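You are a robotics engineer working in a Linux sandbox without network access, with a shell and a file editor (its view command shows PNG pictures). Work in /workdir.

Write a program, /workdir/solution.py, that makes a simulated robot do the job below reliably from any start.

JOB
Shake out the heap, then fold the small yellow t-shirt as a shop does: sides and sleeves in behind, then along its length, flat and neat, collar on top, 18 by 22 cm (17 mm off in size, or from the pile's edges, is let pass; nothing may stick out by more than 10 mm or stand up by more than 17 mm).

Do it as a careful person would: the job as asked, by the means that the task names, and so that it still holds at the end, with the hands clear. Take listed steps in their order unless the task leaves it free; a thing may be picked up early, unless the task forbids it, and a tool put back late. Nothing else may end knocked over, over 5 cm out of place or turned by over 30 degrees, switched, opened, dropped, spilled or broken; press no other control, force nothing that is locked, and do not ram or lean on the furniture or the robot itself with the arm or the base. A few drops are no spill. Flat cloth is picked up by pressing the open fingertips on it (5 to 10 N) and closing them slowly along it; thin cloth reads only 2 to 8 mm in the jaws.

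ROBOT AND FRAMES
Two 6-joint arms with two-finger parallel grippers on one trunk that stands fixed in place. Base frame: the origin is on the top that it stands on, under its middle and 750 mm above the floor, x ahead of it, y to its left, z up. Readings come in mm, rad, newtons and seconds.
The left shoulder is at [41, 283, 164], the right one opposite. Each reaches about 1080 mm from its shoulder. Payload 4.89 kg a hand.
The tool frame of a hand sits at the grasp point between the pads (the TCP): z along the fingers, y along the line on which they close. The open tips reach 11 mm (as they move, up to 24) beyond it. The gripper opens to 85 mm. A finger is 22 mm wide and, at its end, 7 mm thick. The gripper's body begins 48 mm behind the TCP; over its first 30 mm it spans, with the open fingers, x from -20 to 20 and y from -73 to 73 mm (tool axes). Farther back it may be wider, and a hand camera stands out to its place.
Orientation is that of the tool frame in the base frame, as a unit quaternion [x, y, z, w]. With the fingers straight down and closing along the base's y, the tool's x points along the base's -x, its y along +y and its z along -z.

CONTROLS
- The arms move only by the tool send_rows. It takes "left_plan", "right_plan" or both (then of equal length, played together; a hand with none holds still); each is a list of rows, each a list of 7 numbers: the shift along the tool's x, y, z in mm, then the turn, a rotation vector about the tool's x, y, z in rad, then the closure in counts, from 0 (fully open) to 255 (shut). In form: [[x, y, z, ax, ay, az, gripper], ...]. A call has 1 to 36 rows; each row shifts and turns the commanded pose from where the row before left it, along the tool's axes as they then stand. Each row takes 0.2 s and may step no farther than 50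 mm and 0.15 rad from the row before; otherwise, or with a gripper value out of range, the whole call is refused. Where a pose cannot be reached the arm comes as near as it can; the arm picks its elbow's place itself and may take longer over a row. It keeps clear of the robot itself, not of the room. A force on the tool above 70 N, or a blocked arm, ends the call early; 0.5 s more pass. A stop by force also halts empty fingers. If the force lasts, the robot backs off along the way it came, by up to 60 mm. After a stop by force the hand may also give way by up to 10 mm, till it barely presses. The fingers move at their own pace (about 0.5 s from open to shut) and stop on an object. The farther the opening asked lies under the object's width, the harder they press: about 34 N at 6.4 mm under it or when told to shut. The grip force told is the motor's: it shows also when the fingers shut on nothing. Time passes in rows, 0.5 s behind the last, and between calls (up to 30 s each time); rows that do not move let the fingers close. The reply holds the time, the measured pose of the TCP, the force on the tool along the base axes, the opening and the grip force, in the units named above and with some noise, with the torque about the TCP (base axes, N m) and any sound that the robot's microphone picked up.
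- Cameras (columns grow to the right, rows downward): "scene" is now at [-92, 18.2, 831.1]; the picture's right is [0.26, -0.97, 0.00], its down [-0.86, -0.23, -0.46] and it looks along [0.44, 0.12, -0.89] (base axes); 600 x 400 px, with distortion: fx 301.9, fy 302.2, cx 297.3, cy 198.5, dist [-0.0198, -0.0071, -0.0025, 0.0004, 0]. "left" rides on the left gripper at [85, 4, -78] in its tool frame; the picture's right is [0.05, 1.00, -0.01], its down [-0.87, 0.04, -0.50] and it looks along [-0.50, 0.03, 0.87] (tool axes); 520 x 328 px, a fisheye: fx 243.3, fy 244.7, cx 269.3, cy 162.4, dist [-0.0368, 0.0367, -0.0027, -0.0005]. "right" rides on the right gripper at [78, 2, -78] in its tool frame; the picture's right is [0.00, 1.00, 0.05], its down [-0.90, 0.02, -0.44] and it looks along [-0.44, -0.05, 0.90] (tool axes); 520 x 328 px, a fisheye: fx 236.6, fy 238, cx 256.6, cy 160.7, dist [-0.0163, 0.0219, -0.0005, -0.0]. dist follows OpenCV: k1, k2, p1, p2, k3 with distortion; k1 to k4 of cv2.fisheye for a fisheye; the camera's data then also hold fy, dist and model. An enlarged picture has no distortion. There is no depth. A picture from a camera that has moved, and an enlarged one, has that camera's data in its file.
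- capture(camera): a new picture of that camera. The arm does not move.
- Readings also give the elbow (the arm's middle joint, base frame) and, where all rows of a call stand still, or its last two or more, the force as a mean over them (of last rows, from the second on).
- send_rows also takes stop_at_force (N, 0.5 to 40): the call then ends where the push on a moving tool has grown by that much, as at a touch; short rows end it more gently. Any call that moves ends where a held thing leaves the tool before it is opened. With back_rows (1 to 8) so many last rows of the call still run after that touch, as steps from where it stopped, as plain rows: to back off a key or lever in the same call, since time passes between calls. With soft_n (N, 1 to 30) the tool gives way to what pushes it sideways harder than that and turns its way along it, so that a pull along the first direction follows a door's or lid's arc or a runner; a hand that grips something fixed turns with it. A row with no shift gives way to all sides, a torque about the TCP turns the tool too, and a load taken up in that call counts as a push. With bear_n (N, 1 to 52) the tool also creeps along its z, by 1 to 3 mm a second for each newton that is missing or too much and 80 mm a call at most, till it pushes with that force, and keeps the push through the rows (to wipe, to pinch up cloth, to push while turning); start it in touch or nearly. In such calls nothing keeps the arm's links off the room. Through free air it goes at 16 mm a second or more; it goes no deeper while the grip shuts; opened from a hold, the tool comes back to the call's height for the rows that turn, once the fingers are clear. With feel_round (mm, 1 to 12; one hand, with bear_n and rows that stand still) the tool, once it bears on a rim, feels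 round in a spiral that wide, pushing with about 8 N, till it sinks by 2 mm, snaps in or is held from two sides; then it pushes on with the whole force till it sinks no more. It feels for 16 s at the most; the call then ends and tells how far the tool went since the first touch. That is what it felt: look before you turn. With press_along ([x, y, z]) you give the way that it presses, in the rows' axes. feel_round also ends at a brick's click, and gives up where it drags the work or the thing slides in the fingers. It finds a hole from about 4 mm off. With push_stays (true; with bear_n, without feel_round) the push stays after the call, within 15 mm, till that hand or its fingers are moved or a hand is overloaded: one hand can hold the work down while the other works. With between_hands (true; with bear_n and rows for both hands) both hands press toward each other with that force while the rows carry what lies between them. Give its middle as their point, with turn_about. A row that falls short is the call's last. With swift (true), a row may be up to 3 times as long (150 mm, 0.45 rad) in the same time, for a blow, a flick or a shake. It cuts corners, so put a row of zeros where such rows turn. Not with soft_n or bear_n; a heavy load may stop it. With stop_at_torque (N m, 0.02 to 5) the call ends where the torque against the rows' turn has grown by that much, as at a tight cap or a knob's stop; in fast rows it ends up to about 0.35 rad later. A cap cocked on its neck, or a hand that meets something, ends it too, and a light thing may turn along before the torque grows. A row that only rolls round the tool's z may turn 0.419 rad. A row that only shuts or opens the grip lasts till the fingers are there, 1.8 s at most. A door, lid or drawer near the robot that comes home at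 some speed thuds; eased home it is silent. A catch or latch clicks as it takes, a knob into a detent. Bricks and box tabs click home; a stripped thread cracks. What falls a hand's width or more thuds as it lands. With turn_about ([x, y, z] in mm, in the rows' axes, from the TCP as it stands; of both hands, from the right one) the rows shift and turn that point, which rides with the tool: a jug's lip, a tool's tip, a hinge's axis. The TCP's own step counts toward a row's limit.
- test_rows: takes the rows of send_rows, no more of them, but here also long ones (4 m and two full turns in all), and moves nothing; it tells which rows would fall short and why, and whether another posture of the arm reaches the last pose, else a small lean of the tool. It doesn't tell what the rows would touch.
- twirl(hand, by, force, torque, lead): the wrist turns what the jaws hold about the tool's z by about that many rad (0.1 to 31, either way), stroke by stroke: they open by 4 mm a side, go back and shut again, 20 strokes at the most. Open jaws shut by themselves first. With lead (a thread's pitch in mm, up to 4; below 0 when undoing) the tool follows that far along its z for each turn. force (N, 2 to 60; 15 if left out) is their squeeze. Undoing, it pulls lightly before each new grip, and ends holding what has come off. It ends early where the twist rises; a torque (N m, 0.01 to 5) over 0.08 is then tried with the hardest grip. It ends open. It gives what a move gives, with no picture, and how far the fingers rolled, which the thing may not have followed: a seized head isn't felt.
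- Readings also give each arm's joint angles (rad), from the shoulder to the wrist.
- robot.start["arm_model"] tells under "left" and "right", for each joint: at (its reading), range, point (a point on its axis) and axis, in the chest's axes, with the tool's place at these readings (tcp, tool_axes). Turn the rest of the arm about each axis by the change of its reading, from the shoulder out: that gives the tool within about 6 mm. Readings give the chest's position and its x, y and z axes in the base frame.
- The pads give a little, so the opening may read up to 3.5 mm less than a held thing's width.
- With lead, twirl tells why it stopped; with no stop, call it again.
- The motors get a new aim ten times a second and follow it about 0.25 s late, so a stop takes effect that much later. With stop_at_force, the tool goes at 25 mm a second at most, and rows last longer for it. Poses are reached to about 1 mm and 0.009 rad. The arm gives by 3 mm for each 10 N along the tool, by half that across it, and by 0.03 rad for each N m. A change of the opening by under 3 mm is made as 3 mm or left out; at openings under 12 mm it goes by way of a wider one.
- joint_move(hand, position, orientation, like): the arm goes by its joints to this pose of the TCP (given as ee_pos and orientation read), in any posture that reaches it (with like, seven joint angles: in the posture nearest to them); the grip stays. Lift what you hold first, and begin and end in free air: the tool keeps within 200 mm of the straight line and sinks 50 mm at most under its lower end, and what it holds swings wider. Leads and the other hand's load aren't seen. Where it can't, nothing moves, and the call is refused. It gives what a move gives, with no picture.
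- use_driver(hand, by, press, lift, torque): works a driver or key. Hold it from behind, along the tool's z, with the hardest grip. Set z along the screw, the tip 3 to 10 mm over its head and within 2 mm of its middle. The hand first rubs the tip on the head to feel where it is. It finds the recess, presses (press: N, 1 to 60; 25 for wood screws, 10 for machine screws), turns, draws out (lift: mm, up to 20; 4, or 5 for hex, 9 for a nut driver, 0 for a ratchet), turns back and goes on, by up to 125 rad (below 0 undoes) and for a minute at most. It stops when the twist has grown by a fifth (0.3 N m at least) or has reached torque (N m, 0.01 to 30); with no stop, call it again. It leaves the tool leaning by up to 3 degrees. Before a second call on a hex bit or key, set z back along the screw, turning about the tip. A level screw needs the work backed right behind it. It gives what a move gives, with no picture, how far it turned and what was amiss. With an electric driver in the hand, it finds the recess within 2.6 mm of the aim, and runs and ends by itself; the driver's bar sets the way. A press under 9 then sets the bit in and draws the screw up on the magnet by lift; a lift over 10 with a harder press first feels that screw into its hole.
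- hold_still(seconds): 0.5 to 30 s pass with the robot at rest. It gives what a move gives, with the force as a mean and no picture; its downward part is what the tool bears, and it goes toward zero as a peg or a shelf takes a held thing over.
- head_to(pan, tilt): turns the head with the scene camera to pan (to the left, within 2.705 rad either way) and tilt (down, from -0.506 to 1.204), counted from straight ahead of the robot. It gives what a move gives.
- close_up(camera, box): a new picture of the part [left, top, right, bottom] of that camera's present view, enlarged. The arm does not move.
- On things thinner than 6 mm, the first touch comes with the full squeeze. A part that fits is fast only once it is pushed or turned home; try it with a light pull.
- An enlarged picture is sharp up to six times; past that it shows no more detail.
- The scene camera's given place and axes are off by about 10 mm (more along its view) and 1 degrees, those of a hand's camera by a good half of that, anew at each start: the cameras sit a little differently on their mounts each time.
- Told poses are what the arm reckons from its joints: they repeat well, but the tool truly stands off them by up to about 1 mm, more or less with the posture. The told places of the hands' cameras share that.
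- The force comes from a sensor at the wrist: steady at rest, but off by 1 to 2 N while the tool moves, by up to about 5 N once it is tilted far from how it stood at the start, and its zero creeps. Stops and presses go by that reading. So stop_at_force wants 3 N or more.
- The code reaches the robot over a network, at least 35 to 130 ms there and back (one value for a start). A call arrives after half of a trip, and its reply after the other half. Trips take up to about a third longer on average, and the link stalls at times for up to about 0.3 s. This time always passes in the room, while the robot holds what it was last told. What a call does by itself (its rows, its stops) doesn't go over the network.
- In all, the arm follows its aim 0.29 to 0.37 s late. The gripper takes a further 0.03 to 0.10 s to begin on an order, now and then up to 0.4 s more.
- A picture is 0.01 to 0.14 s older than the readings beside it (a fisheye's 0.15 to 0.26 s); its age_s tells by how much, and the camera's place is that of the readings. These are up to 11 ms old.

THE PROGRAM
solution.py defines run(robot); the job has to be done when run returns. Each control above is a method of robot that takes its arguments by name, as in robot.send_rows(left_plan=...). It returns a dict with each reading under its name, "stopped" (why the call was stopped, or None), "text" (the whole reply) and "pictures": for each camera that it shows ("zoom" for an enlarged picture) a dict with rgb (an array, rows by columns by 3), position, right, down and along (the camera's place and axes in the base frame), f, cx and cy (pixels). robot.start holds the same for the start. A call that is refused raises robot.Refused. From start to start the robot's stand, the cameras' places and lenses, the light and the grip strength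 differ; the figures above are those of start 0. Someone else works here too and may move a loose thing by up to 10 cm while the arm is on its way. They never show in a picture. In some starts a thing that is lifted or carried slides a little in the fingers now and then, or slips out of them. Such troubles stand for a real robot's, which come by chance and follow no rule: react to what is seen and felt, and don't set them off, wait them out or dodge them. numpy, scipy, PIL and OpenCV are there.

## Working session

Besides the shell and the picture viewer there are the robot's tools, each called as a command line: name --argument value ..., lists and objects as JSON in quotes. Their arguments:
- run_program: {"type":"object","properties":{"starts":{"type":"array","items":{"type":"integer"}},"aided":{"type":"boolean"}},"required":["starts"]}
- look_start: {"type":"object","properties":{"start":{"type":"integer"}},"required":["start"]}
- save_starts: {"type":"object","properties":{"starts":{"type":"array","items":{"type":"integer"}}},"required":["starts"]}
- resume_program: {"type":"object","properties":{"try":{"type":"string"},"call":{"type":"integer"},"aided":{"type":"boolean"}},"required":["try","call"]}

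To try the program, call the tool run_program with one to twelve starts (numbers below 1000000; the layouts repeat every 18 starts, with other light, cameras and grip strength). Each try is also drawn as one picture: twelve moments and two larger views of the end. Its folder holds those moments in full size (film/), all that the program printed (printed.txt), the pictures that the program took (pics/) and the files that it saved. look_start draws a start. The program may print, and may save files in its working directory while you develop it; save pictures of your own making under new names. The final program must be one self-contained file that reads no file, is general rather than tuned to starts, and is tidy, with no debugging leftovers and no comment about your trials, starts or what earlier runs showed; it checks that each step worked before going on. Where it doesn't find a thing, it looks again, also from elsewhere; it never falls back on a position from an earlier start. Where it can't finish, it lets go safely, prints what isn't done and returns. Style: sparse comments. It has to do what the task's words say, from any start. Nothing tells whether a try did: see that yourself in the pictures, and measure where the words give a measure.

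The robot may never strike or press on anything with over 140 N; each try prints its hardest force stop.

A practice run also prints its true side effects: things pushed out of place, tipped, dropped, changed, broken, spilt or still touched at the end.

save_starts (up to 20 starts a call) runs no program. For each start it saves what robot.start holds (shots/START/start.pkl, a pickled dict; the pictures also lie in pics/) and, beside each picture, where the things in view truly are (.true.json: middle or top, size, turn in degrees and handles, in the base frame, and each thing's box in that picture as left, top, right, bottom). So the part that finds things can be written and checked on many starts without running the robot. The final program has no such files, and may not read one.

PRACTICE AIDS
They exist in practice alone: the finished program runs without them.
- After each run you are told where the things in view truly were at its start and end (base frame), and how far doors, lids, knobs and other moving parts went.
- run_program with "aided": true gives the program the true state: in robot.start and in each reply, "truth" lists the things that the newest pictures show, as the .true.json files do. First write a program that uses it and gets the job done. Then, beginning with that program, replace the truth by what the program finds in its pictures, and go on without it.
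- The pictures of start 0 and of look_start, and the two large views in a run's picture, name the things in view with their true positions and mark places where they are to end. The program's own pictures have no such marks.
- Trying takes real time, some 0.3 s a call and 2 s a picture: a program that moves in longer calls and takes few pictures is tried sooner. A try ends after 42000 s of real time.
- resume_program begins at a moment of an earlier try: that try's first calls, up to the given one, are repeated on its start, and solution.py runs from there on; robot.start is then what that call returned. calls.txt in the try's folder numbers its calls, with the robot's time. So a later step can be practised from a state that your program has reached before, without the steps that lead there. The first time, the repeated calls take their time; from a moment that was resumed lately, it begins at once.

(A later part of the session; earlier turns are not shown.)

```bash
cd /workdir && sed -n 1,560p solution.py
```

```text
"""Shakes a heaped t-shirt out and folds it as a shop does."""
import contextlib
import itertools

import cv2
import numpy as np
from scipy import ndimage
from scipy.optimize import least_squares
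from scipy.spatial import cKDTree
from scipy.spatial.transform import Rotation as Rot

HANDS = ("left", "right")
OTHER = {"left": "right", "right": "left"}
SIDE = {"left": 1.0, "right": -1.0}
ROW_TIME = 0.2
MOST_ROWS = 36
FULL_OPENING = 85.0
TIP = 24.0
UP = np.array([0.0, 0.0, 1.0])


class Setback(Exception):
    """A step did not work; the shirt is put down and looked at again."""


def unit(v):
    v = np.asarray(v, float)
    return v / max(np.linalg.norm(v), 1e-9)


def norm(v):
    return np.linalg.norm(v, axis=-1)


def perp(v):
    return np.array([-v[1], v[0]])


def heading(angle):
    return np.array([np.cos(angle), np.sin(angle)])


def angle_of(v):
    return float(np.arctan2(v[1], v[0]))


def wrap(angle, period=2 * np.pi):
    return (angle + period / 2) % period - period / 2


def at(xy, z):
    return np.array([xy[0], xy[1], z], float)


def spaced(polygon, step):
    """Points at even steps round a closed polygon."""
    ring = np.vstack([polygon, polygon[:1]])
    run = np.r_[0, np.cumsum(norm(np.diff(ring, axis=0)))]
    marks = np.linspace(0, run[-1], max(int(run[-1] / step), 8), endpoint=False)
    return np.stack([np.interp(marks, run, column) for column in ring.T], 1)


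# ---------------------------------------------------------------- arms

YAW, LEAN, OPENING, SECONDS = 3, slice(4, 6), 6, 7
MAST = np.linspace([10.0, 0.0, 0.0], [-40.0, 0.0, 850.0], 18)
MAST_RADII = np.full(len(MAST), 38.0)
CLEARANCE = 15.0


def pose(xy, z, yaw, lean=(0.0, 0.0), opening=0.0, seconds=0.0):
    """Fingertips at (xy, z), closing at right angles to `yaw`.

    `lean` (rad) points the fingers that way from straight down; `seconds` is the least time to get there.
    """
    return np.array([xy[0], xy[1], z, yaw, lean[0], lean[1], opening, seconds], float)


def moved(old, by=(0.0, 0.0), up=0.0, opening=None, seconds=0.0):
    return pose(old[:2] + by, old[2] + up, old[YAW], old[LEAN], old[OPENING] if opening is None else opening, seconds)


def tool_frames(poses):
    """TCP places and turns of an array of poses."""
    swing = Rot.from_rotvec(np.stack([poses[:, 5], -poses[:, 4], np.zeros(len(poses))], 1))
    turns = swing * Rot.from_rotvec(poses[:, YAW, None] * UP) * Rot.from_quat([0, 1, 0, 0])
    return poses[:, :3] - turns.apply(TIP * UP), turns


class Arm:
    """Joint angles and a hull of spheres for the elbow-up posture."""

    UPPER, FORE, ASIDE, WRIST, HAND = 425.0, 392.0, 134.0, 100.0, 242.0
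    BEND = (0.35, 2.8)
    HAND_SPHERES = np.array([(0, 0, -265, 46), (0, 0, -210, 44), (0, 0, -160, 42), (0, 0, -110, 42),
                             (0, 42, -65, 26), (0, -42, -65, 26), (0, 0, -25, 28), (0, 0, 8, 18),
                             (82, 0, -88, 28), (58, 0, -112, 20)], float)

    def __init__(self, hand, model, chest):
        self.side = SIDE[hand]
        self.base = np.array(model["point"][0]) + chest
        self.range = np.array(model["range"])[[0, 1, 3, 6]]
        self.range[2] = self.BEND

    def bearing(self, xy):
        reach = np.asarray(xy)[..., :2] - self.base[:2]
        aside = np.arcsin(np.minimum(self.ASIDE / norm(reach), 1))
        return np.arctan2(reach[..., 1], reach[..., 0]) + self.side * aside

    def posture(self, poses):
        """Gives the least room (rad) to any joint's end, and the spheres' middles and radii."""
        tcp, turns = tool_frames(poses)
        axes = turns.as_matrix()
        wrist = tcp - self.HAND * axes[:, :, 2]
        bearing = self.bearing(wrist)
        out = np.stack([np.cos(bearing), np.sin(bearing), 0 * bearing], 1)
        across = np.cross(UP, out)
        link = np.cross(axes[:, :, 2], across)
        square = norm(link)
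        link /= square[:, None]
        knuckle = wrist - self.WRIST * link
        r, h = ((knuckle - self.base) * out).sum(1), knuckle[:, 2] - self.base[2]
        cosine = (r * r + h * h - self.UPPER ** 2 - self.FORE ** 2) / (2 * self.UPPER * self.FORE)
        bend = np.arccos(np.clip(cosine, -1, 1))
        lift = np.arctan2(r, h) - np.arctan2(self.FORE * np.sin(bend), self.UPPER + self.FORE * np.cos(bend))
        roll = np.arctan2((np.cross(axes[:, :, 2], link) * axes[:, :, 0]).sum(1), -(link * axes[:, :, 0]).sum(1))
        roll = poses[:, YAW] - bearing + wrap(roll - poses[:, YAW] + bearing)
        angles = np.stack([bearing, lift, bend, roll], 1)
        room = min((angles - self.range[:, 0]).min(), (self.range[:, 1] - angles).min(),
                   square.min() - 0.4, (r.min() - 60) / 300)

        inward = -self.side * across
        shoulder = self.base + self.ASIDE * inward
        elbow = shoulder + self.UPPER * (np.sin(lift)[:, None] * out + np.cos(lift)[:, None] * UP)
        links = [(self.base + 0 * inward, shoulder + 15 * inward, 3, 74), (shoulder, elbow, 8, 64),
                 (elbow + 15 * inward, elbow - self.ASIDE * inward, 3, 74),
                 (elbow - self.ASIDE * inward, knuckle - self.ASIDE * inward, 8, 48),
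                 (knuckle - self.ASIDE * inward, knuckle, 3, 48), (knuckle - 20 * link, wrist, 3, 46)]
        middles = [a + s * (b - a) for a, b, count, _ in links for s in np.linspace(0, 1, count)]
        middles += [tcp + axes @ sphere[:3] for sphere in self.HAND_SPHERES]
        radii = [radius for _, _, count, radius in links for _ in range(count)] + list(self.HAND_SPHERES[:, 3])
        return room, np.stack(middles, 1), np.array(radii)


def gap(middles_a, radii_a, middles_b, radii_b):
    squares = ((middles_a ** 2).sum(-1)[:, :, None] + (middles_b ** 2).sum(-1)[:, None]
               - 2 * middles_a @ middles_b.transpose(0, 2, 1))
    return (np.sqrt(np.maximum(squares.min(0), 0)) - radii_a[:, None] - radii_b).min() - CLEARANCE


class Rig:
    """Moves the hands along ways: for each hand, an equally long list of poses."""

    def __init__(self, robot):
        self.robot = robot
        self.reading = robot.start
        chest = np.array(robot.start["chest position"])
        self.arm = {h: Arm(h, robot.start["arm_model"][h], chest) for h in HANDS}
        self.pose = {h: self.measured(h) for h in HANDS}

    def measured(self, hand):
        turn = Rot.from_quat(self.reading[hand + "_orientation"])
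        along = turn.apply(UP)
        tip = self.reading[hand + "_ee_pos"] + TIP * along
        lean = unit(along[:2]) * np.arccos(np.clip(-along[2], -1, 1))
        yaw = angle_of((Rot.from_rotvec([-lean[1], lean[0], 0]) * turn).apply([-1, 0, 0]))
        joints = self.reading[hand + "_joint angles"]
        wound = SIDE[hand] * (joints[6] - joints[0])
        return pose(tip, tip[2], wound + wrap(yaw - wound), lean, min(self.width(hand), FULL_OPENING))

    def force(self, hand):
        return np.array(self.reading[hand + "_ft_force"], float)

    def clock(self):
        return self.reading["clock"] - self.robot.start["clock"]

    def width(self, hand):
        return self.reading[hand + "_width"]

    def hull(self, hand, keys):
        """The room that one arm has on its way through these poses, and its spheres on that way."""
        steps = np.linspace(0, len(keys) - 1, 3 * len(keys) - 2)[1:]
        poses = np.stack([np.interp(steps, np.arange(len(keys)), column) for column in np.transpose(keys)], 1)
        joint_room, middles, radii = self.arm[hand].posture(poses)
        n = len(Arm.HAND_SPHERES)
        room = 300 * (joint_room - 0.05)
        if room > 0:
            room = min(room, gap(middles, radii, MAST[None], MAST_RADII),
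                       gap(middles[:, -n:], radii[-n:], middles[:, :11], radii[:11] - 12))
        return room, middles, radii

    def room(self, ways, start=None):
        """How far (about mm) the ways keep from joint ends and from the robot itself; under 0 they can't be gone."""
        start = {**self.pose, **(start or {})}
        count = len(next(iter(ways.values())))
        spheres, least = [], np.inf
        for h in HANDS:
            room, *hull = self.hull(h, [start[h], *ways.get(h, [start[h]] * count)])
            if room < 0:
                return room
            spheres, least = spheres + hull, min(least, room)
        return min(least, gap(*spheres))

    def rows(self, hand, poses):
        poses = np.array([self.pose[hand], *poses])
        tcp, turns = tool_frames(poses)
        back = turns[:-1].inv()
        closure = np.clip(np.round(255 * (1 - poses[1:, OPENING] / FULL_OPENING)), 0, 255)
        return np.column_stack([back.apply(np.diff(tcp, axis=0)), (back * turns[1:]).as_rotvec(), closure]).tolist()

    def play(self, paths, **options):
        """Sends one pose a row; tells why the call was stopped, if it was."""
        for first in range(0, len(next(iter(paths.values()))), MOST_ROWS):
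            part = {h: path[first:first + MOST_ROWS] for h, path in paths.items()}
            plans = {h + "_plan": self.rows(h, poses) for h, poses in part.items()}
            try:
                self.reading = self.robot.send_rows(**plans, **options)
            except self.robot.Refused as refusal:
                return f"the move was refused: {refusal}"
            stopped = self.reading["stopped"]
            for h, poses in part.items():
                aim, got = moved(poses[-1]), self.measured(h)
                astray = norm(got[:3] - aim[:3]) > 12 or abs(wrap(got[YAW] - aim[YAW])) > 0.1
                if astray and "bear_n" not in options:
                    stopped = stopped or "a hand fell short of its aim"
                self.pose[h] = aim
            if stopped or "bear_n" in options:
                for h in part:
                    self.pose[h] = moved(self.measured(h), opening=self.pose[h][OPENING])
            if stopped:
                return stopped
        return None

    def go(self, ways, speed=240.0, spin=1.8, ramp=0.3, **options):
        """Spreads the ways over rows, easing in and out."""
        keys = {h: np.array([self.pose[h], *way]) for h, way in ways.items()}
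        spans = 1e-3
        for k in keys.values():
            d = np.diff(k, axis=0)
            for seconds in (norm(d[:, :3]) / speed, norm(d[:, 3:6]) / spin, k[1:, SECONDS]):
                spans = np.maximum(spans, seconds)
        marks = np.r_[0, np.cumsum(spans)]
        count = int(np.ceil((marks[-1] + min(ramp, marks[-1])) / ROW_TIME - 1e-6))
        middle = (np.arange(count) + 0.5) * ROW_TIME
        pace = np.minimum(1, np.minimum(middle, middle[::-1]) / max(ramp, 1e-3))
        times = np.cumsum(pace) / pace.sum() * marks[-1]
        paths = {h: np.stack([np.interp(times, marks, column) for column in k.T], 1) for h, k in keys.items()}
        rows = np.vstack([self.rows(h, path) for h, path in paths.items()])
        if norm(rows[:, :3]).max() > 49.5 or norm(rows[:, 3:6]).max() > 0.148:
            options["swift"] = True
        stopped = self.play(paths, **options)
        if stopped and not ("stop_at_force" in options and "force" in stopped):
            raise Setback(stopped)
        return stopped


# ---------------------------------------------------------------- pictures

def project(pic, points):
    d = np.asarray(points, float) - pic["position"]
    depth = np.maximum(d @ pic["along"], 1e-6)
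    a, b = d @ pic["right"] / depth, d @ pic["down"] / depth
    k = pic.get("dist")
    if k is not None and pic.get("model") == "fisheye":
        r = np.hypot(a, b) + 1e-12
        t = np.arctan(r)
        gain = t * (1 + k[0] * t ** 2 + k[1] * t ** 4 + k[2] * t ** 6 + k[3] * t ** 8) / r
        a, b = a * gain, b * gain
    elif k is not None:
        r2 = np.minimum(a * a + b * b, 3.0)
        gain = 1 + k[0] * r2 + k[1] * r2 ** 2 + k[4] * r2 ** 3
        a, b = (a * gain + 2 * k[2] * a * b + k[3] * (r2 + 2 * a * a),
                b * gain + k[2] * (r2 + 2 * b * b) + 2 * k[3] * a * b)
    return np.stack([pic["f"] * a + pic["cx"], pic.get("fy", pic["f"]) * b + pic["cy"]], -1) - 0.5


def box_round(pic, points, margin):
    uv = project(pic, points).reshape(-1, 2)
    height, width = pic["rgb"].shape[:2]
    low = np.clip(uv.min(0) - margin, 0, (width - 20, height - 20))
    high = np.clip(uv.max(0) + margin, low + 20, (width, height))
    return [int(v) for v in (*low, *high)]


class Grid:
    """A map of the table seen from above: x grows upward, y to the left."""

    def __init__(self, cell, x=(-250.0, 900.0), y=(-700.0, 700.0)):
        self.cell = cell
        self.corner = np.array([x[1], y[1]])
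        self.xy = np.stack(np.meshgrid(np.arange(x[1], x[0], -cell), np.arange(y[1], y[0], -cell),
                                       indexing="ij"), -1)
        self.shape = self.xy.shape[:2]

    def pixel(self, xy):
        return ((self.corner - np.asarray(xy)[..., :2]) / self.cell)[..., ::-1]

    def place(self, pixels):
        return self.corner - np.asarray(pixels, float)[..., ::-1] * self.cell

    def view(self, pic, z):
        uv = project(pic, np.dstack([self.xy, np.full(self.shape, z)])).astype(np.float32)
        return cv2.remap(np.ascontiguousarray(pic["rgb"]), uv[..., 0], uv[..., 1], cv2.INTER_LINEAR)

    def sample(self, field, xy):
        uv = self.pixel(xy)
        flat = uv.reshape(-1, 2)
        return ndimage.map_coordinates(field, [flat[:, 1], flat[:, 0]], order=1, mode="nearest").reshape(uv.shape[:-1])

    def area(self, mask):
        return mask.sum() * self.cell ** 2

    def fill(self, polygon):
        mask = np.zeros(self.shape, np.uint8)
        cv2.fillPoly(mask, [np.round(self.pixel(polygon) * 16).astype(np.int32)], 1, shift=4)
        return mask > 0

    def depth(self, mask):
        """Distance to the mask's edge in mm, negative outside."""
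        inside = cv2.distanceTransform(mask.astype(np.uint8), cv2.DIST_L2, 5)
        outside = cv2.distanceTransform((~mask).astype(np.uint8), cv2.DIST_L2, 5)
        return np.where(mask, inside - 0.5, 0.5 - outside) * self.cell

    def outline(self, mask):
        contours, _ = cv2.findContours(mask.astype(np.uint8), cv2.RETR_EXTERNAL, cv2.CHAIN_APPROX_NONE)
        return self.place(max(contours, key=cv2.contourArea)[:, 0])


def channels(rgb, blur):
    return cv2.split(cv2.GaussianBlur(rgb.astype(np.float32), (0, 0), blur) + 6)


def without_glare(rgb):
    return [c + 60 * np.clip((c - 206) / 55, 0, 1) ** 3 for c in channels(rgb, 0.7)]


def yellowness(rgb):
    r, _, b = without_glare(rgb)
    return (r - b) / (r + b)


def greenness(rgb, blur=1.5):
    r, g, b = channels(rgb, blur)
    return (2 * g - r - b) / (2 * g + r + b)


def disc(radius):
    return cv2.getStructuringElement(cv2.MORPH_ELLIPSE, (2 * int(radius) + 1,) * 2)


def grown(mask, radius):
    return cv2.dilate(mask.astype(np.uint8), disc(radius)) > 0


def shrunk(mask, radius):
    return cv2.erode(mask.astype(np.uint8), disc(radius)) > 0


def opened(mask, radius):
    return grown(shrunk(mask, radius), radius)


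def closed(mask, radius):
    return shrunk(grown(mask, radius), radius)


def main_blob(mask, within):
    """The connected part of the mask that covers most of `within`."""
    labels, count = ndimage.label(mask)
    sizes = np.bincount(labels[within], minlength=count + 1)
    sizes[0] = 0
    return (labels == sizes.argmax()) & (sizes.max() > 0)


def find_table(pic, z):
    """The table top, greener and lighter than the floor, as a convex polygon; and its yellowness."""
    grid = Grid(4.0)
    rgb = grid.view(pic, z)
    green, yellow, seen = greenness(rgb), yellowness(rgb), rgb.any(2)
    light = np.log(channels(rgb, 1.5)[1])
    reach = norm(grid.xy)
    near = seen & (reach > 90) & (reach < 260)
    tone = np.median(yellow[near])
    cloth = yellow > tone + 0.16
    level = np.median(green[near & ~cloth])
    floor = np.percentile(green[seen & ~cloth & (grid.xy[..., 0] > 300)], 20)
    share = np.interp(light - np.median(light[near & ~cloth]), (-0.6, -0.1), (0.75, 0.5))
    top = (green > floor + share * (level - floor)) & seen & (yellow > tone - 0.1)
    top = main_blob(opened(closed(opened(top | cloth, 2), 2), 9), near)
    return cv2.convexHull(grid.outline(top).astype(np.float32))[:, 0].astype(float), tone


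def local_mean(values, mask, sigma):
    weight = cv2.GaussianBlur(mask.astype(np.float32), (0, 0), sigma)
    total = cv2.GaussianBlur((values * mask).astype(np.float32), (0, 0), sigma)
    return (total + 1e-3 * values[mask].mean()) / (weight + 1e-3)


def rough_cloth(rgb, tone, within):
    """The yellow thing that covers most of `within`; where glare pales it, it is still redder than the table."""
    r, g, _ = without_glare(rgb)
    yellow = (yellowness(rgb) > tone + np.interp(r, (238, 280), (0.16, 0.1))) & (r > 30)
    red, bare = np.log(r / g), within & ~yellow & rgb.any(2)
    if bare.any():
        yellow |= grown(opened(yellow, 2), 8) & (r > 255) & (red > np.median(red[bare]) + 0.19)
    return main_blob(closed(opened(yellow, 1), 2), within)


def find_cloth(rgb, tone, within, enlarged=None):
    """The cloth with its edge set halfway to the table's colour. An enlarged view is sharper, but glares more."""
    rough = rough_cloth(rgb, tone, within)
    core, near = shrunk(rough, 3), grown(rough, 3)
    bare = ~near & (np.abs(yellowness(rgb) - tone) < 0.16) & rgb.any(2)
    if core.sum() < 50 or not bare.any():
        return np.zeros_like(rough)
    if enlarged is not None:
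        rgb = np.where(shrunk(enlarged.any(2), 1)[..., None], 0.3 * rgb + 0.7 * enlarged, rgb)
    r, g, b = channels(rgb, 0.5)
    excess = 2 * r - sum(c * local_mean(r / c, bare, 6) for c in (g, b))
    fine = core | (near & (excess > 0.5 * local_mean(excess, core, 3)))
    cloth = ndimage.binary_fill_holes(main_blob(opened(fine, 1), core))
    bays = opened(ndimage.binary_fill_holes(closed(cloth, 22)) & ~cloth & within, 2)
    blue = opened(bays & (b > 1.05 * g), 1)
    return ndimage.binary_fill_holes(closed(cloth | main_blob(bays, blue), 3)) if blue.sum() > 20 else cloth


def find_print(rgb, cloth, least):
    """The red and the blue pixels of the chest print, if there are at least so many."""
    inner = shrunk(cloth, 2)
    if not inner.any():
        return inner
    r, g, b = channels(rgb, 0.7)
    bluer, redder = (ratio - np.median(ratio[inner]) for ratio in (np.log(b / g), np.log(r / g)))
    coloured = (redder + np.minimum(bluer, 0) > 0.22) | (b > np.maximum(1.04 * g, r))
    patch = main_blob(closed(opened(inner & coloured, 1), 6), inner)
    return patch & (patch.sum() >= least)


def fingertip_offset(pic, tcp, turn):
    """By how many pixels the shut fingertips show off the place where they should."""
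    def block(x, y, z):
        corners = [(i * x, j * y, k) for i in (-1, 1) for j in (-1, 1) for k in z]
        return cv2.convexHull(np.round((project(pic, tcp + turn.apply(corners)) - tip + half) * 16).astype(np.int32))

    tip = project(pic, tcp + turn.apply(TIP * UP))
    scale = pic["f"] / norm(tcp - pic["position"])
    half = int(32 * scale)
    pads, backs = np.zeros((2, 2 * half + 1, 2 * half + 1), np.uint8)
    cv2.fillConvexPoly(pads, block(11, 6.5, (-14, TIP)), 1, shift=4)
    cv2.fillConvexPoly(backs, block(7.5, 13, (-40, 19.5)), 1, shift=4)
    shape = pads | backs
    rim = cv2.dilate(shape, disc(6 * scale)) - shape
    pattern = (shape / shape.sum() - rim / rim.sum()).astype(np.float32)
    green = greenness(pic["rgb"], 0.8)
    v, u = np.indices(green.shape)
    around = np.hypot(u - tip[0], v - tip[1]) < 70 * scale
    table = np.percentile(green[around], 70)
    steel = np.percentile(green[around], 8)
    grey = np.clip((table - green) / (table - steel), 0, 1).astype(np.float32)
    match = np.where(around, cv2.filter2D(grey, -1, pattern), -1)
    row, column = np.unravel_index(match.argmax(), match.shape)
    return np.array([column, row]) - tip, match.max()


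# ---------------------------------------------------------------- the shirt's outline

# Half of the flat pattern in mm: across from the middle, and up from the hem.
HALF = np.array([(152, 0), (153, 125), (154, 250), (190, 234), (241, 313), (130, 379), (51, 424)], float)
PATTERN = np.vstack([HALF, [(0, 409)], HALF[::-1] * (-1, 1), [(0, 0)]])
HEM, WAIST, ARMPIT, CUFF_LOW, CUFF_TOP, SHOULDER, NECK = range(7)
NAPE = 7
PATTERN_MIDDLE = np.array([0.0, 215.0])
PRINT_AT = np.array([0.0, 250.0])
STEP = 8.0


def vertex(part, side):
    return part if side > 0 else 2 * NAPE - part


def turned(points, angle):
    c, s = np.cos(angle), np.sin(angle)
    return points @ np.array([[c, s], [-s, c]])


def area_of(polygon):
    return cv2.contourArea(polygon.astype(np.float32), True)


def normals_of(ring, span=1):
    along = np.roll(ring, -span, 0) - np.roll(ring, span, 0)
    return along[:, ::-1] * (1, -1) / np.maximum(norm(along), 1e-9)[:, None]


def edge_weights():
    """Rows that mix the pattern's vertices into evenly spaced points of its edge."""
    run = np.r_[0, np.cumsum(norm(np.roll(PATTERN, -1, 0) - PATTERN))]
    marks = np.arange(STEP / 2, run[-1], STEP)
    return np.stack([np.interp(marks, run, np.r_[column, column[0]]) for column in np.eye(len(PATTERN))], 1)


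def stiffness():
    """Inverse covariance of the vertices' shifts: the body warps smoothly, the sleeves more freely."""
    apart = norm(PATTERN[:, None] - PATTERN)
    cuff = (np.abs(PATTERN[:, 0]) > 170).astype(float)
    spread = (30 ** 2 * np.exp(-(apart / 450) ** 2) + 7 ** 2 * np.exp(-(apart / 130) ** 2)
              + 14 ** 2 * np.outer(cuff, cuff) * (apart < 150) + np.diag(4 ** 2 + 9 ** 2 * cuff))
    return np.kron(np.linalg.inv(spread), np.eye(2))


EDGE = edge_weights()
STIFFNESS = stiffness()


class Sight:
    """The shirt as it lies in one picture."""

    def __init__(self, grid, rgb, mask):
        self.grid, self.rgb, self.mask = grid, rgb, mask
        self.depth = grid.depth(mask)
        ring = ndimage.gaussian_filter1d(grid.outline(mask), 1.0, axis=0, mode="wrap")
        ring = spaced(ring if area_of(ring) > 0 else ring[::-1], STEP / 2)
        self.normals = normals_of(ring, 2)
        self.ring = ring + self.normals * grid.cell / 2
        self.middle = grid.xy[mask].mean(0)
        self.cover = grid.area(mask) / area_of(PATTERN)
        patch = find_print(rgb, mask, 80 / grid.cell ** 2)
        self.print = grid.xy[patch].mean(0) if patch.any() else None

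    def inside(self, points):
        return self.grid.sample(self.depth, points)

    def nearest(self, point, depth):
        """The closest place that lies so deep within the outline."""
        places = self.grid.xy[np.abs(self.depth - min(depth, self.depth.max())) < 0.6 * self.grid.cell]
        return places[norm(places - point).argmin()]

    def creases(self):
        """Long straight stretches of the outline, as (point, inward normal)."""
        found = []
        for angle in np.radians(np.arange(0, 360, 2)):
            out = heading(angle)
            reach = self.ring @ out
            on = (reach > reach.max() - 22) & (self.normals @ out > 0.9)
            if on.sum() * STEP / 2 > 90:
                level = np.median(reach[on])
                found.append((np.exp(-((reach[on] - level) / 6) ** 2).sum(), angle, level))
        kept = []
        for _, angle, level in sorted(found, reverse=True):
            if all(abs(wrap(angle - other)) > 0.4 for other, _ in kept):
                kept.append((angle, level))
        return [(heading(angle) * (level + 3), -heading(angle)) for angle, level in kept[:4]]


def mirrored(points, vectors, crease):
    """Folds what lies beyond the crease back over it."""
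    if crease is None:
        return points, vectors, np.zeros(points.shape[:-1], bool)
    origin, inward = crease
    depth = (points - origin) @ inward
```

```bash
cd /workdir && sed -n 560,1045p solution.py
```

```text
    depth = (points - origin) @ inward
    over = depth < 0
    return (points - 2 * (depth * over)[..., None] * inward,
            vectors - 2 * ((vectors @ inward) * over)[..., None] * inward, over)


class Fit:
    """The pattern, flat or folded once, bent to match an outline."""

    def __init__(self, sight, place, angle, crease):
        self.sight, self.angle, self.crease = sight, angle, crease
        self.rigid = turned(PATTERN - PATTERN_MIDDLE, angle) + place
        self.flat = self.rigid.copy()
        ring, normals = sight.ring[::2], sight.normals[::2]
        on_crease = np.zeros(len(ring), bool)
        if crease is not None:
            on_crease = ((ring - crease[0]) @ crease[1] < 16) & (normals @ crease[1] < -0.75)
        seen = np.hstack([ring, 22 * normals])
        for slack in (30, 22, 16, 12, 10):
            self.bend(seen[~on_crease], slack)
        points, outward, _ = self.edge()
        marks = np.hstack([points, 22 * outward])
        misses = cKDTree(marks).query(seen)[0]
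        polygon = self.flat.astype(np.float32)
        for i in np.flatnonzero(on_crease):
            misses[i] = min(misses[i], 4 + max(0, -cv2.pointPolygonTest(polygon, tuple(ring[i]), True)))
        shift = (self.flat - self.rigid).ravel()
        self.matched = cKDTree(seen).query(marks)[0] < 14
        self.misfit = (STEP * (1 - np.exp(-(misses / 15) ** 2)).sum()
                       + STEP * np.clip((-sight.inside(points) - 4) / 12, 0, 2).sum() + 4 * shift @ STIFFNESS @ shift)
        if sight.print is not None:
            expected = mirrored(turned(PRINT_AT - PATTERN_MIDDLE, angle) + place, np.zeros(2), crease)[0]
            self.misfit += 3 * np.clip(norm(expected - sight.print) - 35, 0, 100)

    def edge(self):
        points = EDGE @ self.flat
        return mirrored(points, normals_of(points), self.crease)

    def bend(self, seen, slack):
        points, outward, _ = self.edge()
        apart, index = cKDTree(np.hstack([points, 22 * outward])).query(seen)
        errors = ((seen[:, :2] - points[index]) * outward[index]).sum(1)
        weights = np.exp(-(apart / (1.5 * slack)) ** 2)
        depth = self.sight.inside(points)
        off = np.flatnonzero(depth < -3)
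        index, errors = np.r_[index, off], np.r_[errors, depth[off]]
        weights = np.r_[weights, np.exp(-(depth[off] / (2.5 * slack)) ** 2)] / 8 ** 2
        J = (EDGE[index][:, :, None] * normals_of(EDGE @ self.flat)[index][:, None]).reshape(len(index), -1)
        shift = (self.flat - self.rigid).ravel()
        step = np.linalg.solve((J.T * weights) @ J + STIFFNESS, (J.T * weights) @ errors - STIFFNESS @ shift)
        self.flat = self.flat + step.reshape(-1, 2)

    def unfolded(self, spot):
        """Where a spot near the pattern's edge would lie without the crease."""
        mix = EDGE[norm(EDGE @ PATTERN - spot).argmin()]
        return mix @ self.flat + turned(spot - mix @ PATTERN, self.angle)

    def point(self, spot):
        return mirrored(self.unfolded(spot), np.zeros(2), self.crease)[0]

    def face_up(self, spots):
        """Whether these spots lie in one sheet with the print that is seen."""
        if self.sight.print is None or self.crease is None:
            return self.sight.print is not None
        depths = (np.array([self.unfolded(spot) for spot in (*spots, PRINT_AT)]) - self.crease[0]) @ self.crease[1]
        return depths.min() > 25 or depths.max() < -25

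    def shows(self, spot, radius):
        """The share of the pattern's edge round that spot which is seen in the outline."""
        return self.matched[norm(EDGE @ PATTERN - spot) < radius].mean()

    def single(self, spot):
        """Whether no other part of the shirt lies on or under that spot, a folded tip aside."""
        if self.crease is None:
            return True
        point = self.unfolded(spot)
        twin = point - 2 * ((point - self.crease[0]) @ self.crease[1]) * self.crease[1]
        return norm(twin - point) < 50 or cv2.pointPolygonTest(self.flat.astype(np.float32), tuple(twin), True) < -22

    def overhang(self, spots):
        """How far the other sheet reaches over the line between these spots, to hang on it when they are lifted."""
        if self.crease is None:
            return 0.0
        depths = (np.array([self.unfolded(spot) for spot in spots]) - self.crease[0]) @ self.crease[1]
        if depths.min() < -25 and depths.max() > 25:
            return 0.0
        a, b = map(self.point, spots)
        points, _, over = self.edge()
        outward = perp(unit(b - a)) * np.sign(perp(b - a) @ (a - self.sight.middle))
        return ((points[over == (depths.sum() > 0)] - a) @ outward).max(initial=0.0)


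def rough_poses(sight, crease, count=6):
    """Promising (place, angle) of the pattern, by sliding its edge over the outline unfolded at the crease."""
    cell, bins, span, pad = 8.0, 24, 34, 36
    steps = np.arange(-span - pad, span + pad + 1) * cell
    places = sight.middle + np.stack(np.meshgrid(steps, steps, indexing="ij"), -1)
    usable = np.ones(len(sight.ring), bool)
    if crease is not None:
        usable = ((sight.ring - crease[0]) @ crease[1] > 16) | (sight.normals @ crease[1] > -0.75)
    folded = mirrored(places, places, crease)[0]
    apart, index = cKDTree(sight.ring[usable]).query(folded, distance_upper_bound=50)
    facing = mirrored(places, np.vstack([sight.normals[usable], (0, 0)])[index], crease)[1]
    outside = np.clip((-sight.inside(folded) - 12) / 25, 0, 1.5)
    maps = [(np.exp(-(apart / 16) ** 2) * np.maximum(facing @ heading(2 * np.pi * b / bins), 0) ** 4
             - outside).astype(np.float32) for b in range(bins)]
    edge = (EDGE @ PATTERN - PATTERN_MIDDLE)[::2]
    angles = np.radians(np.arange(0, 360, 6))
    scores = np.zeros((len(angles), 2 * span + 1, 2 * span + 1), np.float32)
    for score, angle in zip(scores, angles):
        points = turned(edge, angle)
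        outward = normals_of(points)
        which = np.round(np.arctan2(outward[:, 1], outward[:, 0]) * bins / (2 * np.pi)).astype(int) % bins
        for (i, j), b in zip(np.round(points / cell).astype(int) + pad, which):
            score += maps[b][i:i + 2 * span + 1, j:j + 2 * span + 1]
    scores -= 100 * mirrored(places, places, crease)[2][pad:-pad, pad:-pad]
    peaks = np.argwhere(scores == ndimage.maximum_filter(scores, (5, 9, 9), mode=("wrap", "nearest", "nearest")))
    peaks = peaks[np.argsort(-scores[tuple(peaks.T)])[:count]]
    return [(places[i + pad, j + pad], angles[a]) for a, i, j in peaks]


def best_fit(sight, creases):
    fits = [Fit(sight, place, angle, crease) for crease in creases for place, angle in rough_poses(sight, crease)]
    return min(fits, key=lambda fit: fit.misfit + 40 * (fit.crease is not None))


# ---------------------------------------------------------------- the work place

HEAD_TILT = 1.0
TRAVEL = 380.0
TOUCH = 6.0
PRESS = 7.5
HELD = 1.2
WELL_HELD = 1.85
PAT_HEIGHT = 8.0
LEAST_AREA = 6000.0


class Grip:
    """A pinch that ends at `spot`; the open fingers stand `offset` from it, tilted about their closing line."""

    def __init__(self, spot, yaw, opening=40.0, offset=None, lean=(0.0, 0.0), tilt=0.0):
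        self.spot, self.yaw, self.opening, self.lean, self.tilt = np.asarray(spot, float), yaw, opening, lean, tilt
        self.offset = 5 * heading(yaw) if offset is None else offset

    @classmethod
    def at_edge(cls, edge, outward, bite, slant=0.0):
        """The inner finger stays put `bite` within the edge while the outer one sweeps the edge up to it."""
        opening = bite + 9
        offset = outward * (opening / 2 - 2)
        return cls(edge - bite * outward, angle_of(perp(outward)), opening, offset, -slant * outward)

    @classmethod
    def at_tip(cls, sight, spot, yaw):
        """No wider than lets a finger come down on the cloth."""
        for opening in (40.0, 36.0, 32.0, 28.0, 24.0):
            grip = cls(spot, yaw, opening)
            if sight.inside(spot + grip.offset + np.outer((0.5, -0.5), opening * perp(heading(yaw)))).max() > -3:
                break
        return grip

    def facing(self, yaw, tilt):
        return Grip(self.spot, yaw, self.opening, self.offset, self.lean, tilt)

    def shut(self, z):
        return pose(self.spot, z + 11 * abs(np.sin(self.tilt)), self.yaw, self.lean + self.tilt * heading(self.yaw))

    def way(self, table):
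        low = 1.5 + norm(self.lean) * self.opening / 2
        return [moved(self.shut(table), self.offset, up, self.opening, seconds)
                for up, seconds in ((120, 0), (20, 0), (low, 0.3))]


def retreat(now, opening=28.0):
    """Opens, draws back along the fingers and rises."""
    back, up = -unit(now[LEAN]) * np.sin(norm(now[LEAN])), np.cos(norm(now[LEAN]))
    loose = moved(now, 3 * back, 4 + abs(back @ perp(heading(now[YAW]))) * opening / 2, opening, 0.3)
    clear = moved(loose, 45 * back, 45 * up, seconds=0.3)
    return [loose, moved(loose, 4 * back, 4 * up, seconds=0.3), clear, moved(clear, up=70)]


def with_retreat(ways):
    return {h: way + retreat(way[-1])[2:] for h, way in ways.items()}


def either_way(grips):
    """The ways to deal the grips out to the hands."""
    return [dict(zip(hands, grips)) for hands in (HANDS, HANDS[::-1])]


class Bench:
    """The table, the camera over it, and the basic things that the hands do there."""

    def __init__(self, robot):
        self.robot = robot
        self.rig = Rig(robot)
        self.grid = Grid(2.0, (-120.0, 860.0), (-600.0, 600.0))
        self.correction = np.zeros(6)
        self.z = 0.0
        self.last_alarm = np.zeros(2)
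        self.camera = self.tone = self.top = self.brink = self.clear = self.free = None
        self.rest = {h: pose((410, SIDE[h] * 190), 340, -SIDE[h] * 0.8, opening=36) for h in HANDS}
        self.aside = {h: pose((420, SIDE[h] * 430), 340, -SIDE[h] * 0.8, opening=36) for h in HANDS}

    def corrected(self, pic, correction=None):
        correction = self.correction if correction is None else correction
        turn = Rot.from_rotvec(correction[:3])
        axes = {name: turn.apply(pic[name]) for name in ("right", "down", "along")}
        return {**pic, **axes, "position": pic["position"] + correction[3:]}

    def overview(self):
        self.camera = self.corrected(self.robot.capture(camera="scene")["pictures"]["scene"])
        return self.camera

    def enlarged(self, points, margin):
        reply = self.robot.close_up(camera="scene", box=box_round(self.camera, points, margin))
        return self.corrected(reply["pictures"]["zoom"])

    def map_table(self, pic):
        polygon, self.tone = find_table(pic, self.z)
        self.top = self.grid.fill(polygon)
        self.brink = self.grid.depth(self.top)
        xy = self.grid.xy
        clear = norm(xy) > 60
        free = self.top & ~((xy[..., 0] < 90) & (np.abs(xy[..., 1]) < 35))
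        for h, arm in self.rig.arm.items():
            clear &= np.abs(xy - arm.base[:2]).max(-1) > 100
            _, middles, radii = arm.posture(self.rest[h][None])
            for middle, radius in zip(middles[0], radii):
                gain = (pic["position"][2] - self.z) / max(pic["position"][2] - middle[2], 1)
                if gain < 2:
                    shadow = pic["position"] + gain * (middle - pic["position"])
                    free &= norm(xy - shadow[:2]) > gain * radius
        self.clear, self.free = self.grid.depth(clear), self.grid.depth(free & clear)

    def on_table(self, spot):
        return self.grid.sample(self.brink, spot) > 12

    def survey(self):
        """Finds the table, its height by touch, and the camera's true place from the fingertips."""
        self.robot.head_to(pan=0.0, tilt=HEAD_TILT)
        self.rig.go({h: [moved(self.rest[h], opening=0)] for h in HANDS}, TRAVEL)
        first = self.overview()
        self.map_table(first)
        marks, heights, tried = [], [], []
        for _ in range(3):
            for lift, wish in ((140, (170, 150)), (45, (500, 260))):
                marks += self.show_fingertips(lift, wish, tried)
            heights += self.touch_table()
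            self.park(opening=0)
            lowest = sorted(heights)[:2]
            if len(marks) >= 3 and len(lowest) == 2 and lowest[1] - lowest[0] < 2.5:
                break
        if not heights:
            raise Setback("the table's top was not felt")
        self.z = float(np.mean([z for z in heights if z < min(heights) + 2.5]))

        def errors(c, used):
            seen = [(project(self.corrected(pic, c), tip) - pixel) * norm(tip - pic["position"]) / pic["f"]
                    for pic, tip, pixel in used]
            return np.concatenate([c[:3] / 0.02, c[3:] / 12, *seen])

        subsets = [used for count in range(max(len(marks) - 2, 0), len(marks) + 1)
                   for used in itertools.combinations(marks, count)]
        fits = [least_squares(errors, np.zeros(6), x_scale=[0.01] * 3 + [10] * 3, args=(used,)) for used in subsets]
        self.correction = min(fits, key=lambda fit: fit.cost - 5 * len(fit.fun)).x
        self.map_table(self.corrected(first))

    def show_fingertips(self, lift, wish, tried):
        pic = self.overview()
        cloth = rough_cloth(self.grid.view(pic, self.z), self.tone, self.top)
        clear = np.minimum(self.free, -self.grid.depth(cloth) - (70 if lift < 100 else 0))
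        eye = pic["position"]
        backs = self.grid.xy[::10, ::10][clear[::10, ::10] > 40]
        spots = backs + (eye[:2] - backs) * lift / eye[2]
        ways = {}
        for h in HANDS:
            for spot in spots[np.argsort(norm(spots - np.multiply(wish, (1, SIDE[h]))))][:200]:
                toward = unit(eye[:2] - spot)
                shown = pose(spot, lift, angle_of(-toward), 0.45 * toward)
                way = [moved(shown, up=160 - lift), shown]
                if all(norm(spot - old) > 30 for old in tried) and self.rig.room({**ways, h: way}) > 10:
                    ways[h] = way
                    tried.append(spot)
                    break
        if ways:
            self.rig.go(ways, TRAVEL)
        marks = []
        for h in ways:
            tcp = np.array(self.rig.reading[h + "_ee_pos"])
            turn = Rot.from_quat(self.rig.reading[h + "_orientation"])
            tip = tcp + turn.apply(TIP * UP)
            zoom = self.enlarged(tip, 34)
            offset, match = fingertip_offset(zoom, tcp, turn)
            if match > 0.52:
                marks.append((zoom, tip, project(zoom, tip) + offset))
        return marks

    def touch_table(self):
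        rig, heights = self.rig, []
        for h in HANDS:
            if rig.pose[h][2] < 100:
                rig.go({h: [pose(rig.pose[h], 20, rig.pose[h][YAW])]})
                if rig.go({h: [moved(rig.pose[h], up=-45)]}, 12, ramp=0, stop_at_force=4) and rig.pose[h][2] < 15:
                    heights.append(float(rig.pose[h][2]))
        return heights

    def park(self, first=None, opening=36.0):
        """Brings the hands, after the ways `first`, to where they hide nothing."""
        rig = self.rig
        if first is None:
            if all(norm(rig.pose[h][:3] - self.rest[h][:3]) < 5 for h in HANDS):
                return
            first = {h: [moved(p, up=max(self.z + 130 - p[2], 0))] for h, p in rig.pose.items()}
        start = {h: first[h][-1] for h in HANDS}
        rest = {h: moved(self.rest[h], opening=opening) for h in HANDS}
        options = [{h: [rest[h]] for h in HANDS}]
        options += [{h: [self.aside[h]] * 2 + [rest[h]], OTHER[h]: [start[OTHER[h]]] + [rest[OTHER[h]]] * 2}
                    for h in HANDS]
        options += [{h: [moved(start[h], (ahead, SIDE[h] * 90), 90), rest[h]] for h in HANDS} for ahead in (0, 90)]
        ways = max(options, key=lambda ways: min(rig.room(ways, start), 3))
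        rig.go({h: first[h] + ways[h] for h in HANDS}, TRAVEL)

    def look(self, thickness):
        """Parks the hands and finds the shirt; failing that, swings them aside and tries every camera."""
        self.park()
        level = self.z + thickness
        sight = self.seen_from_head(level)
        if not sight:
            self.rig.go({h: [self.aside[h]] for h in HANDS}, TRAVEL)
            sight = (self.seen_from_head(level) or self.seen_from_hand("left", level)
                     or self.seen_from_hand("right", level))
            self.park()
        if not sight:
            raise Setback("the shirt is not in sight")
        return sight

    def seen_from_head(self, level):
        wide = self.grid.view(self.overview(), level)
        rough = rough_cloth(wide, self.tone, self.top)
        if self.grid.area(rough) < LEAST_AREA:
            return None
        pic = self.enlarged([at(point, level) for point in self.grid.outline(rough)], 10)
        rgb = self.grid.view(pic, level)
        mask = find_cloth(wide, self.tone, self.top, rgb)
        return Sight(self.grid, rgb, mask) if mask.sum() > 0.8 * rough.sum() else None

    def seen_from_hand(self, hand, level):
        rgb = self.grid.view(self.robot.capture(camera=hand)["pictures"][hand], level)
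        within = self.top & rgb.any(2)
        mask = find_cloth(rgb, np.median(yellowness(rgb)[within]), within)
        return Sight(self.grid, rgb, mask) if self.grid.area(mask & within) > LEAST_AREA else None

    def with_idle(self, ways):
        """Sends a hand that has no way of its own aside."""
        count = len(next(iter(ways.values())))
        return {h: ways.get(h, [self.aside[h]] * count) for h in HANDS}

    def share_out(self, deals, then, tilts=(0.0,)):
        """Picks a deal and gives each grip a turn and a tilt, so that the way `then(hand, grips)` can follow."""
        rig, best = self.rig, (0.0, None, None)
        for given in deals:
            hands, choices = list(given), []
            for h, grip in given.items():
                bearing = rig.arm[h].bearing(grip.spot)
                twist = wrap(grip.yaw - bearing, np.pi)
                choices.append([])
                for turn, tilt in itertools.product((twist, twist - np.copysign(np.pi, twist)), tilts):
                    g = grip.facing(bearing + turn, tilt)
                    after = then(h, {**given, h: g})
                    keys = [self.rest[h]] + g.way(self.z)[::2] + after
                    room, *spheres = rig.hull(h, keys + retreat(keys[-1])[2:] * bool(keys[-1][2] < 100))
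                    effort = 0.03 * abs(g.yaw - self.rest[h][YAW]) + norm(g.spot - self.rest[h][:2]) / 10000 + tilt ** 2
                    if room > 0:
                        choices[-1].append((room, effort + 0.3 * abs(tilt), spheres, g, after))
                if not choices[-1]:
                    break
            for chosen in itertools.product(*choices):
                rooms, efforts, hulls, held, ways = zip(*chosen)
                if 2 + min(*rooms, 20) / 20 - sum(efforts) <= best[0]:
                    continue
                idle = OTHER[hands[0]]
                other = hulls[1] if len(hulls) == 2 else rig.arm[idle].posture(self.aside[idle][None])[1:]
                room = min(*rooms, gap(*hulls[0], *other))
                ease = 2 + min(room, 20) / 20 - sum(efforts)
                if room > 0 and ease > best[0]:
                    best = (ease, dict(zip(hands, held)), dict(zip(hands, ways)))
        return best

    def check_unmoved(self, sight):
        rgb = self.grid.view(self.overview(), self.z + 3)
        bright = rgb[..., 0] > 0.6 * np.median(sight.rgb[sight.mask, 0])
        yellow = opened((yellowness(rgb) > self.tone + 0.2) & bright & self.top, 2)
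        astray = self.grid.area(yellow & (sight.depth < -8) & (sight.depth > -130))
        if astray > 600 and norm(sight.middle - self.last_alarm) > 5:
            self.last_alarm = sight.middle
            raise Setback("the shirt has been moved")

    def pinch(self, held, sight, by_touch=False):
        rig = self.rig
        rig.go(self.with_idle({h: g.way(self.z)[:1] for h, g in held.items()}), TRAVEL)
        self.check_unmoved(sight)
        if by_touch:
            rig.go({h: [moved(g.way(self.z)[1], up=15)] for h, g in held.items()}, TRAVEL)
            rig.go({h: g.way(self.z)[2:] for h, g in held.items()}, 25, ramp=0, stop_at_force=TOUCH)
        else:
            rig.go({h: g.way(self.z)[1:] for h, g in held.items()}, TRAVEL)
        shut = [0, 0, 0, 0.2, 0.4, 0.6, 0.8, 1]
        stopped = rig.play({h: [moved(rig.pose[h], -s * g.offset, opening=(1 - s) * g.opening) for s in shut]
                            for h, g in held.items()}, bear_n=PRESS)
        if stopped:
            raise Setback(stopped)
        self.check_hold(held, WELL_HELD)

    def check_hold(self, hands, least=HELD):
        for h in hands:
            if self.rig.width(h) < least:
                raise Setback(f"the {h} hand holds no cloth")

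    def let_go(self, hands, opening=28.0):
        now = self.rig.pose
        self.park({h: retreat(now[h], opening) if h in hands else [now[h]] * 4 for h in HANDS})

    def pat(self, spots, yaw, opening):
        """Presses the fingertips down on each spot."""
        def way(hand, held):
            return [pose(spot, self.z + up, held[hand].yaw, held[hand].shut(0)[LEAN], opening, 0.25)
                    for spot in spots for up in (55, PAT_HEIGHT, PAT_HEIGHT, 55)]

        _, held, ways = self.share_out(either_way([Grip(spots[0], yaw)]), way, (0.0, 0.2, -0.2))
        if not held:
            raise Setback("the shirt is out of reach")
        self.rig.go(self.with_idle({h: [moved(way[0], up=50)] for h, way in ways.items()}), TRAVEL)
        self.rig.go(ways)
        self.park()

    def look_down(self, middle, radius):
        """Three pictures by a hand's camera, taken side by side over `middle`."""
        rig, options = self.rig, []
        for h, twist in itertools.product(HANDS, np.radians(np.arange(-165, 180, 15))):
            yaw = rig.arm[h].bearing(middle) + twist
            ahead = heading(yaw)
            way = [pose(middle + 53 * ahead + aside * perp(ahead), self.z + 310, yaw, -0.26 * ahead, FULL_OPENING)
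                   for aside in (-70, 0, 70)]
            if rig.room(self.with_idle({h: way})) > 10:
                options.append((abs(yaw - self.rest[h][YAW]) + norm(way[1][:2] - self.rest[h][:2]) / 300, h, way))
        if not options:
            raise Setback("no hand can look down on the shirt")
        _, h, way = min(options, key=lambda option: option[0])
        circle = np.array([at(middle + radius * heading(angle), self.z) for angle in np.linspace(0, 2 * np.pi, 32)])
        wide, pictures = None, []
        for stop in way:
            rig.go(self.with_idle({h: [stop, moved(stop, seconds=0.3)]}), TRAVEL)
            wide = wide or self.robot.capture(camera=h)["pictures"][h]
            box = box_round(wide, circle - (stop - way[0])[:3], 0)
            pictures.append(self.robot.close_up(camera=h, box=box)["pictures"]["zoom"])
        self.park()
        return pictures

    def make_room(self):
        """Steps each hand the way that leaves the arms most room."""
        rig = self.rig
        for h in HANDS:
            steps = [moved(rig.pose[h], 50 * heading(angle), up)
                     for up in (35, 4) for angle in np.radians(range(0, 360, 45))]
            with contextlib.suppress(Setback):
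                rig.go({h: [max(steps, key=lambda step: rig.room({h: [step]}, {h: step}))]})

    def put_down(self):
        """Lowers whatever is still held onto the table, lets go and parks."""
        rig = self.rig
        holding = [h for h, p in rig.pose.items() if p[OPENING] < 1 and rig.width(h) >= HELD and p[2] > self.z + 95]
        if holding:
            with contextlib.suppress(Setback):
                rig.go({h: [moved(rig.pose[h], up=self.z + 90 - rig.pose[h][2])] for h in holding})
        for _ in range(4):
            try:
                return self.let_go(HANDS, 50.0)
            except Setback:
                self.make_room()


# ---------------------------------------------------------------- folding

SIZE = np.array([180.0, 220.0])
WIDTH = 173.0  # from crease to crease; the rounded edges add to it
```

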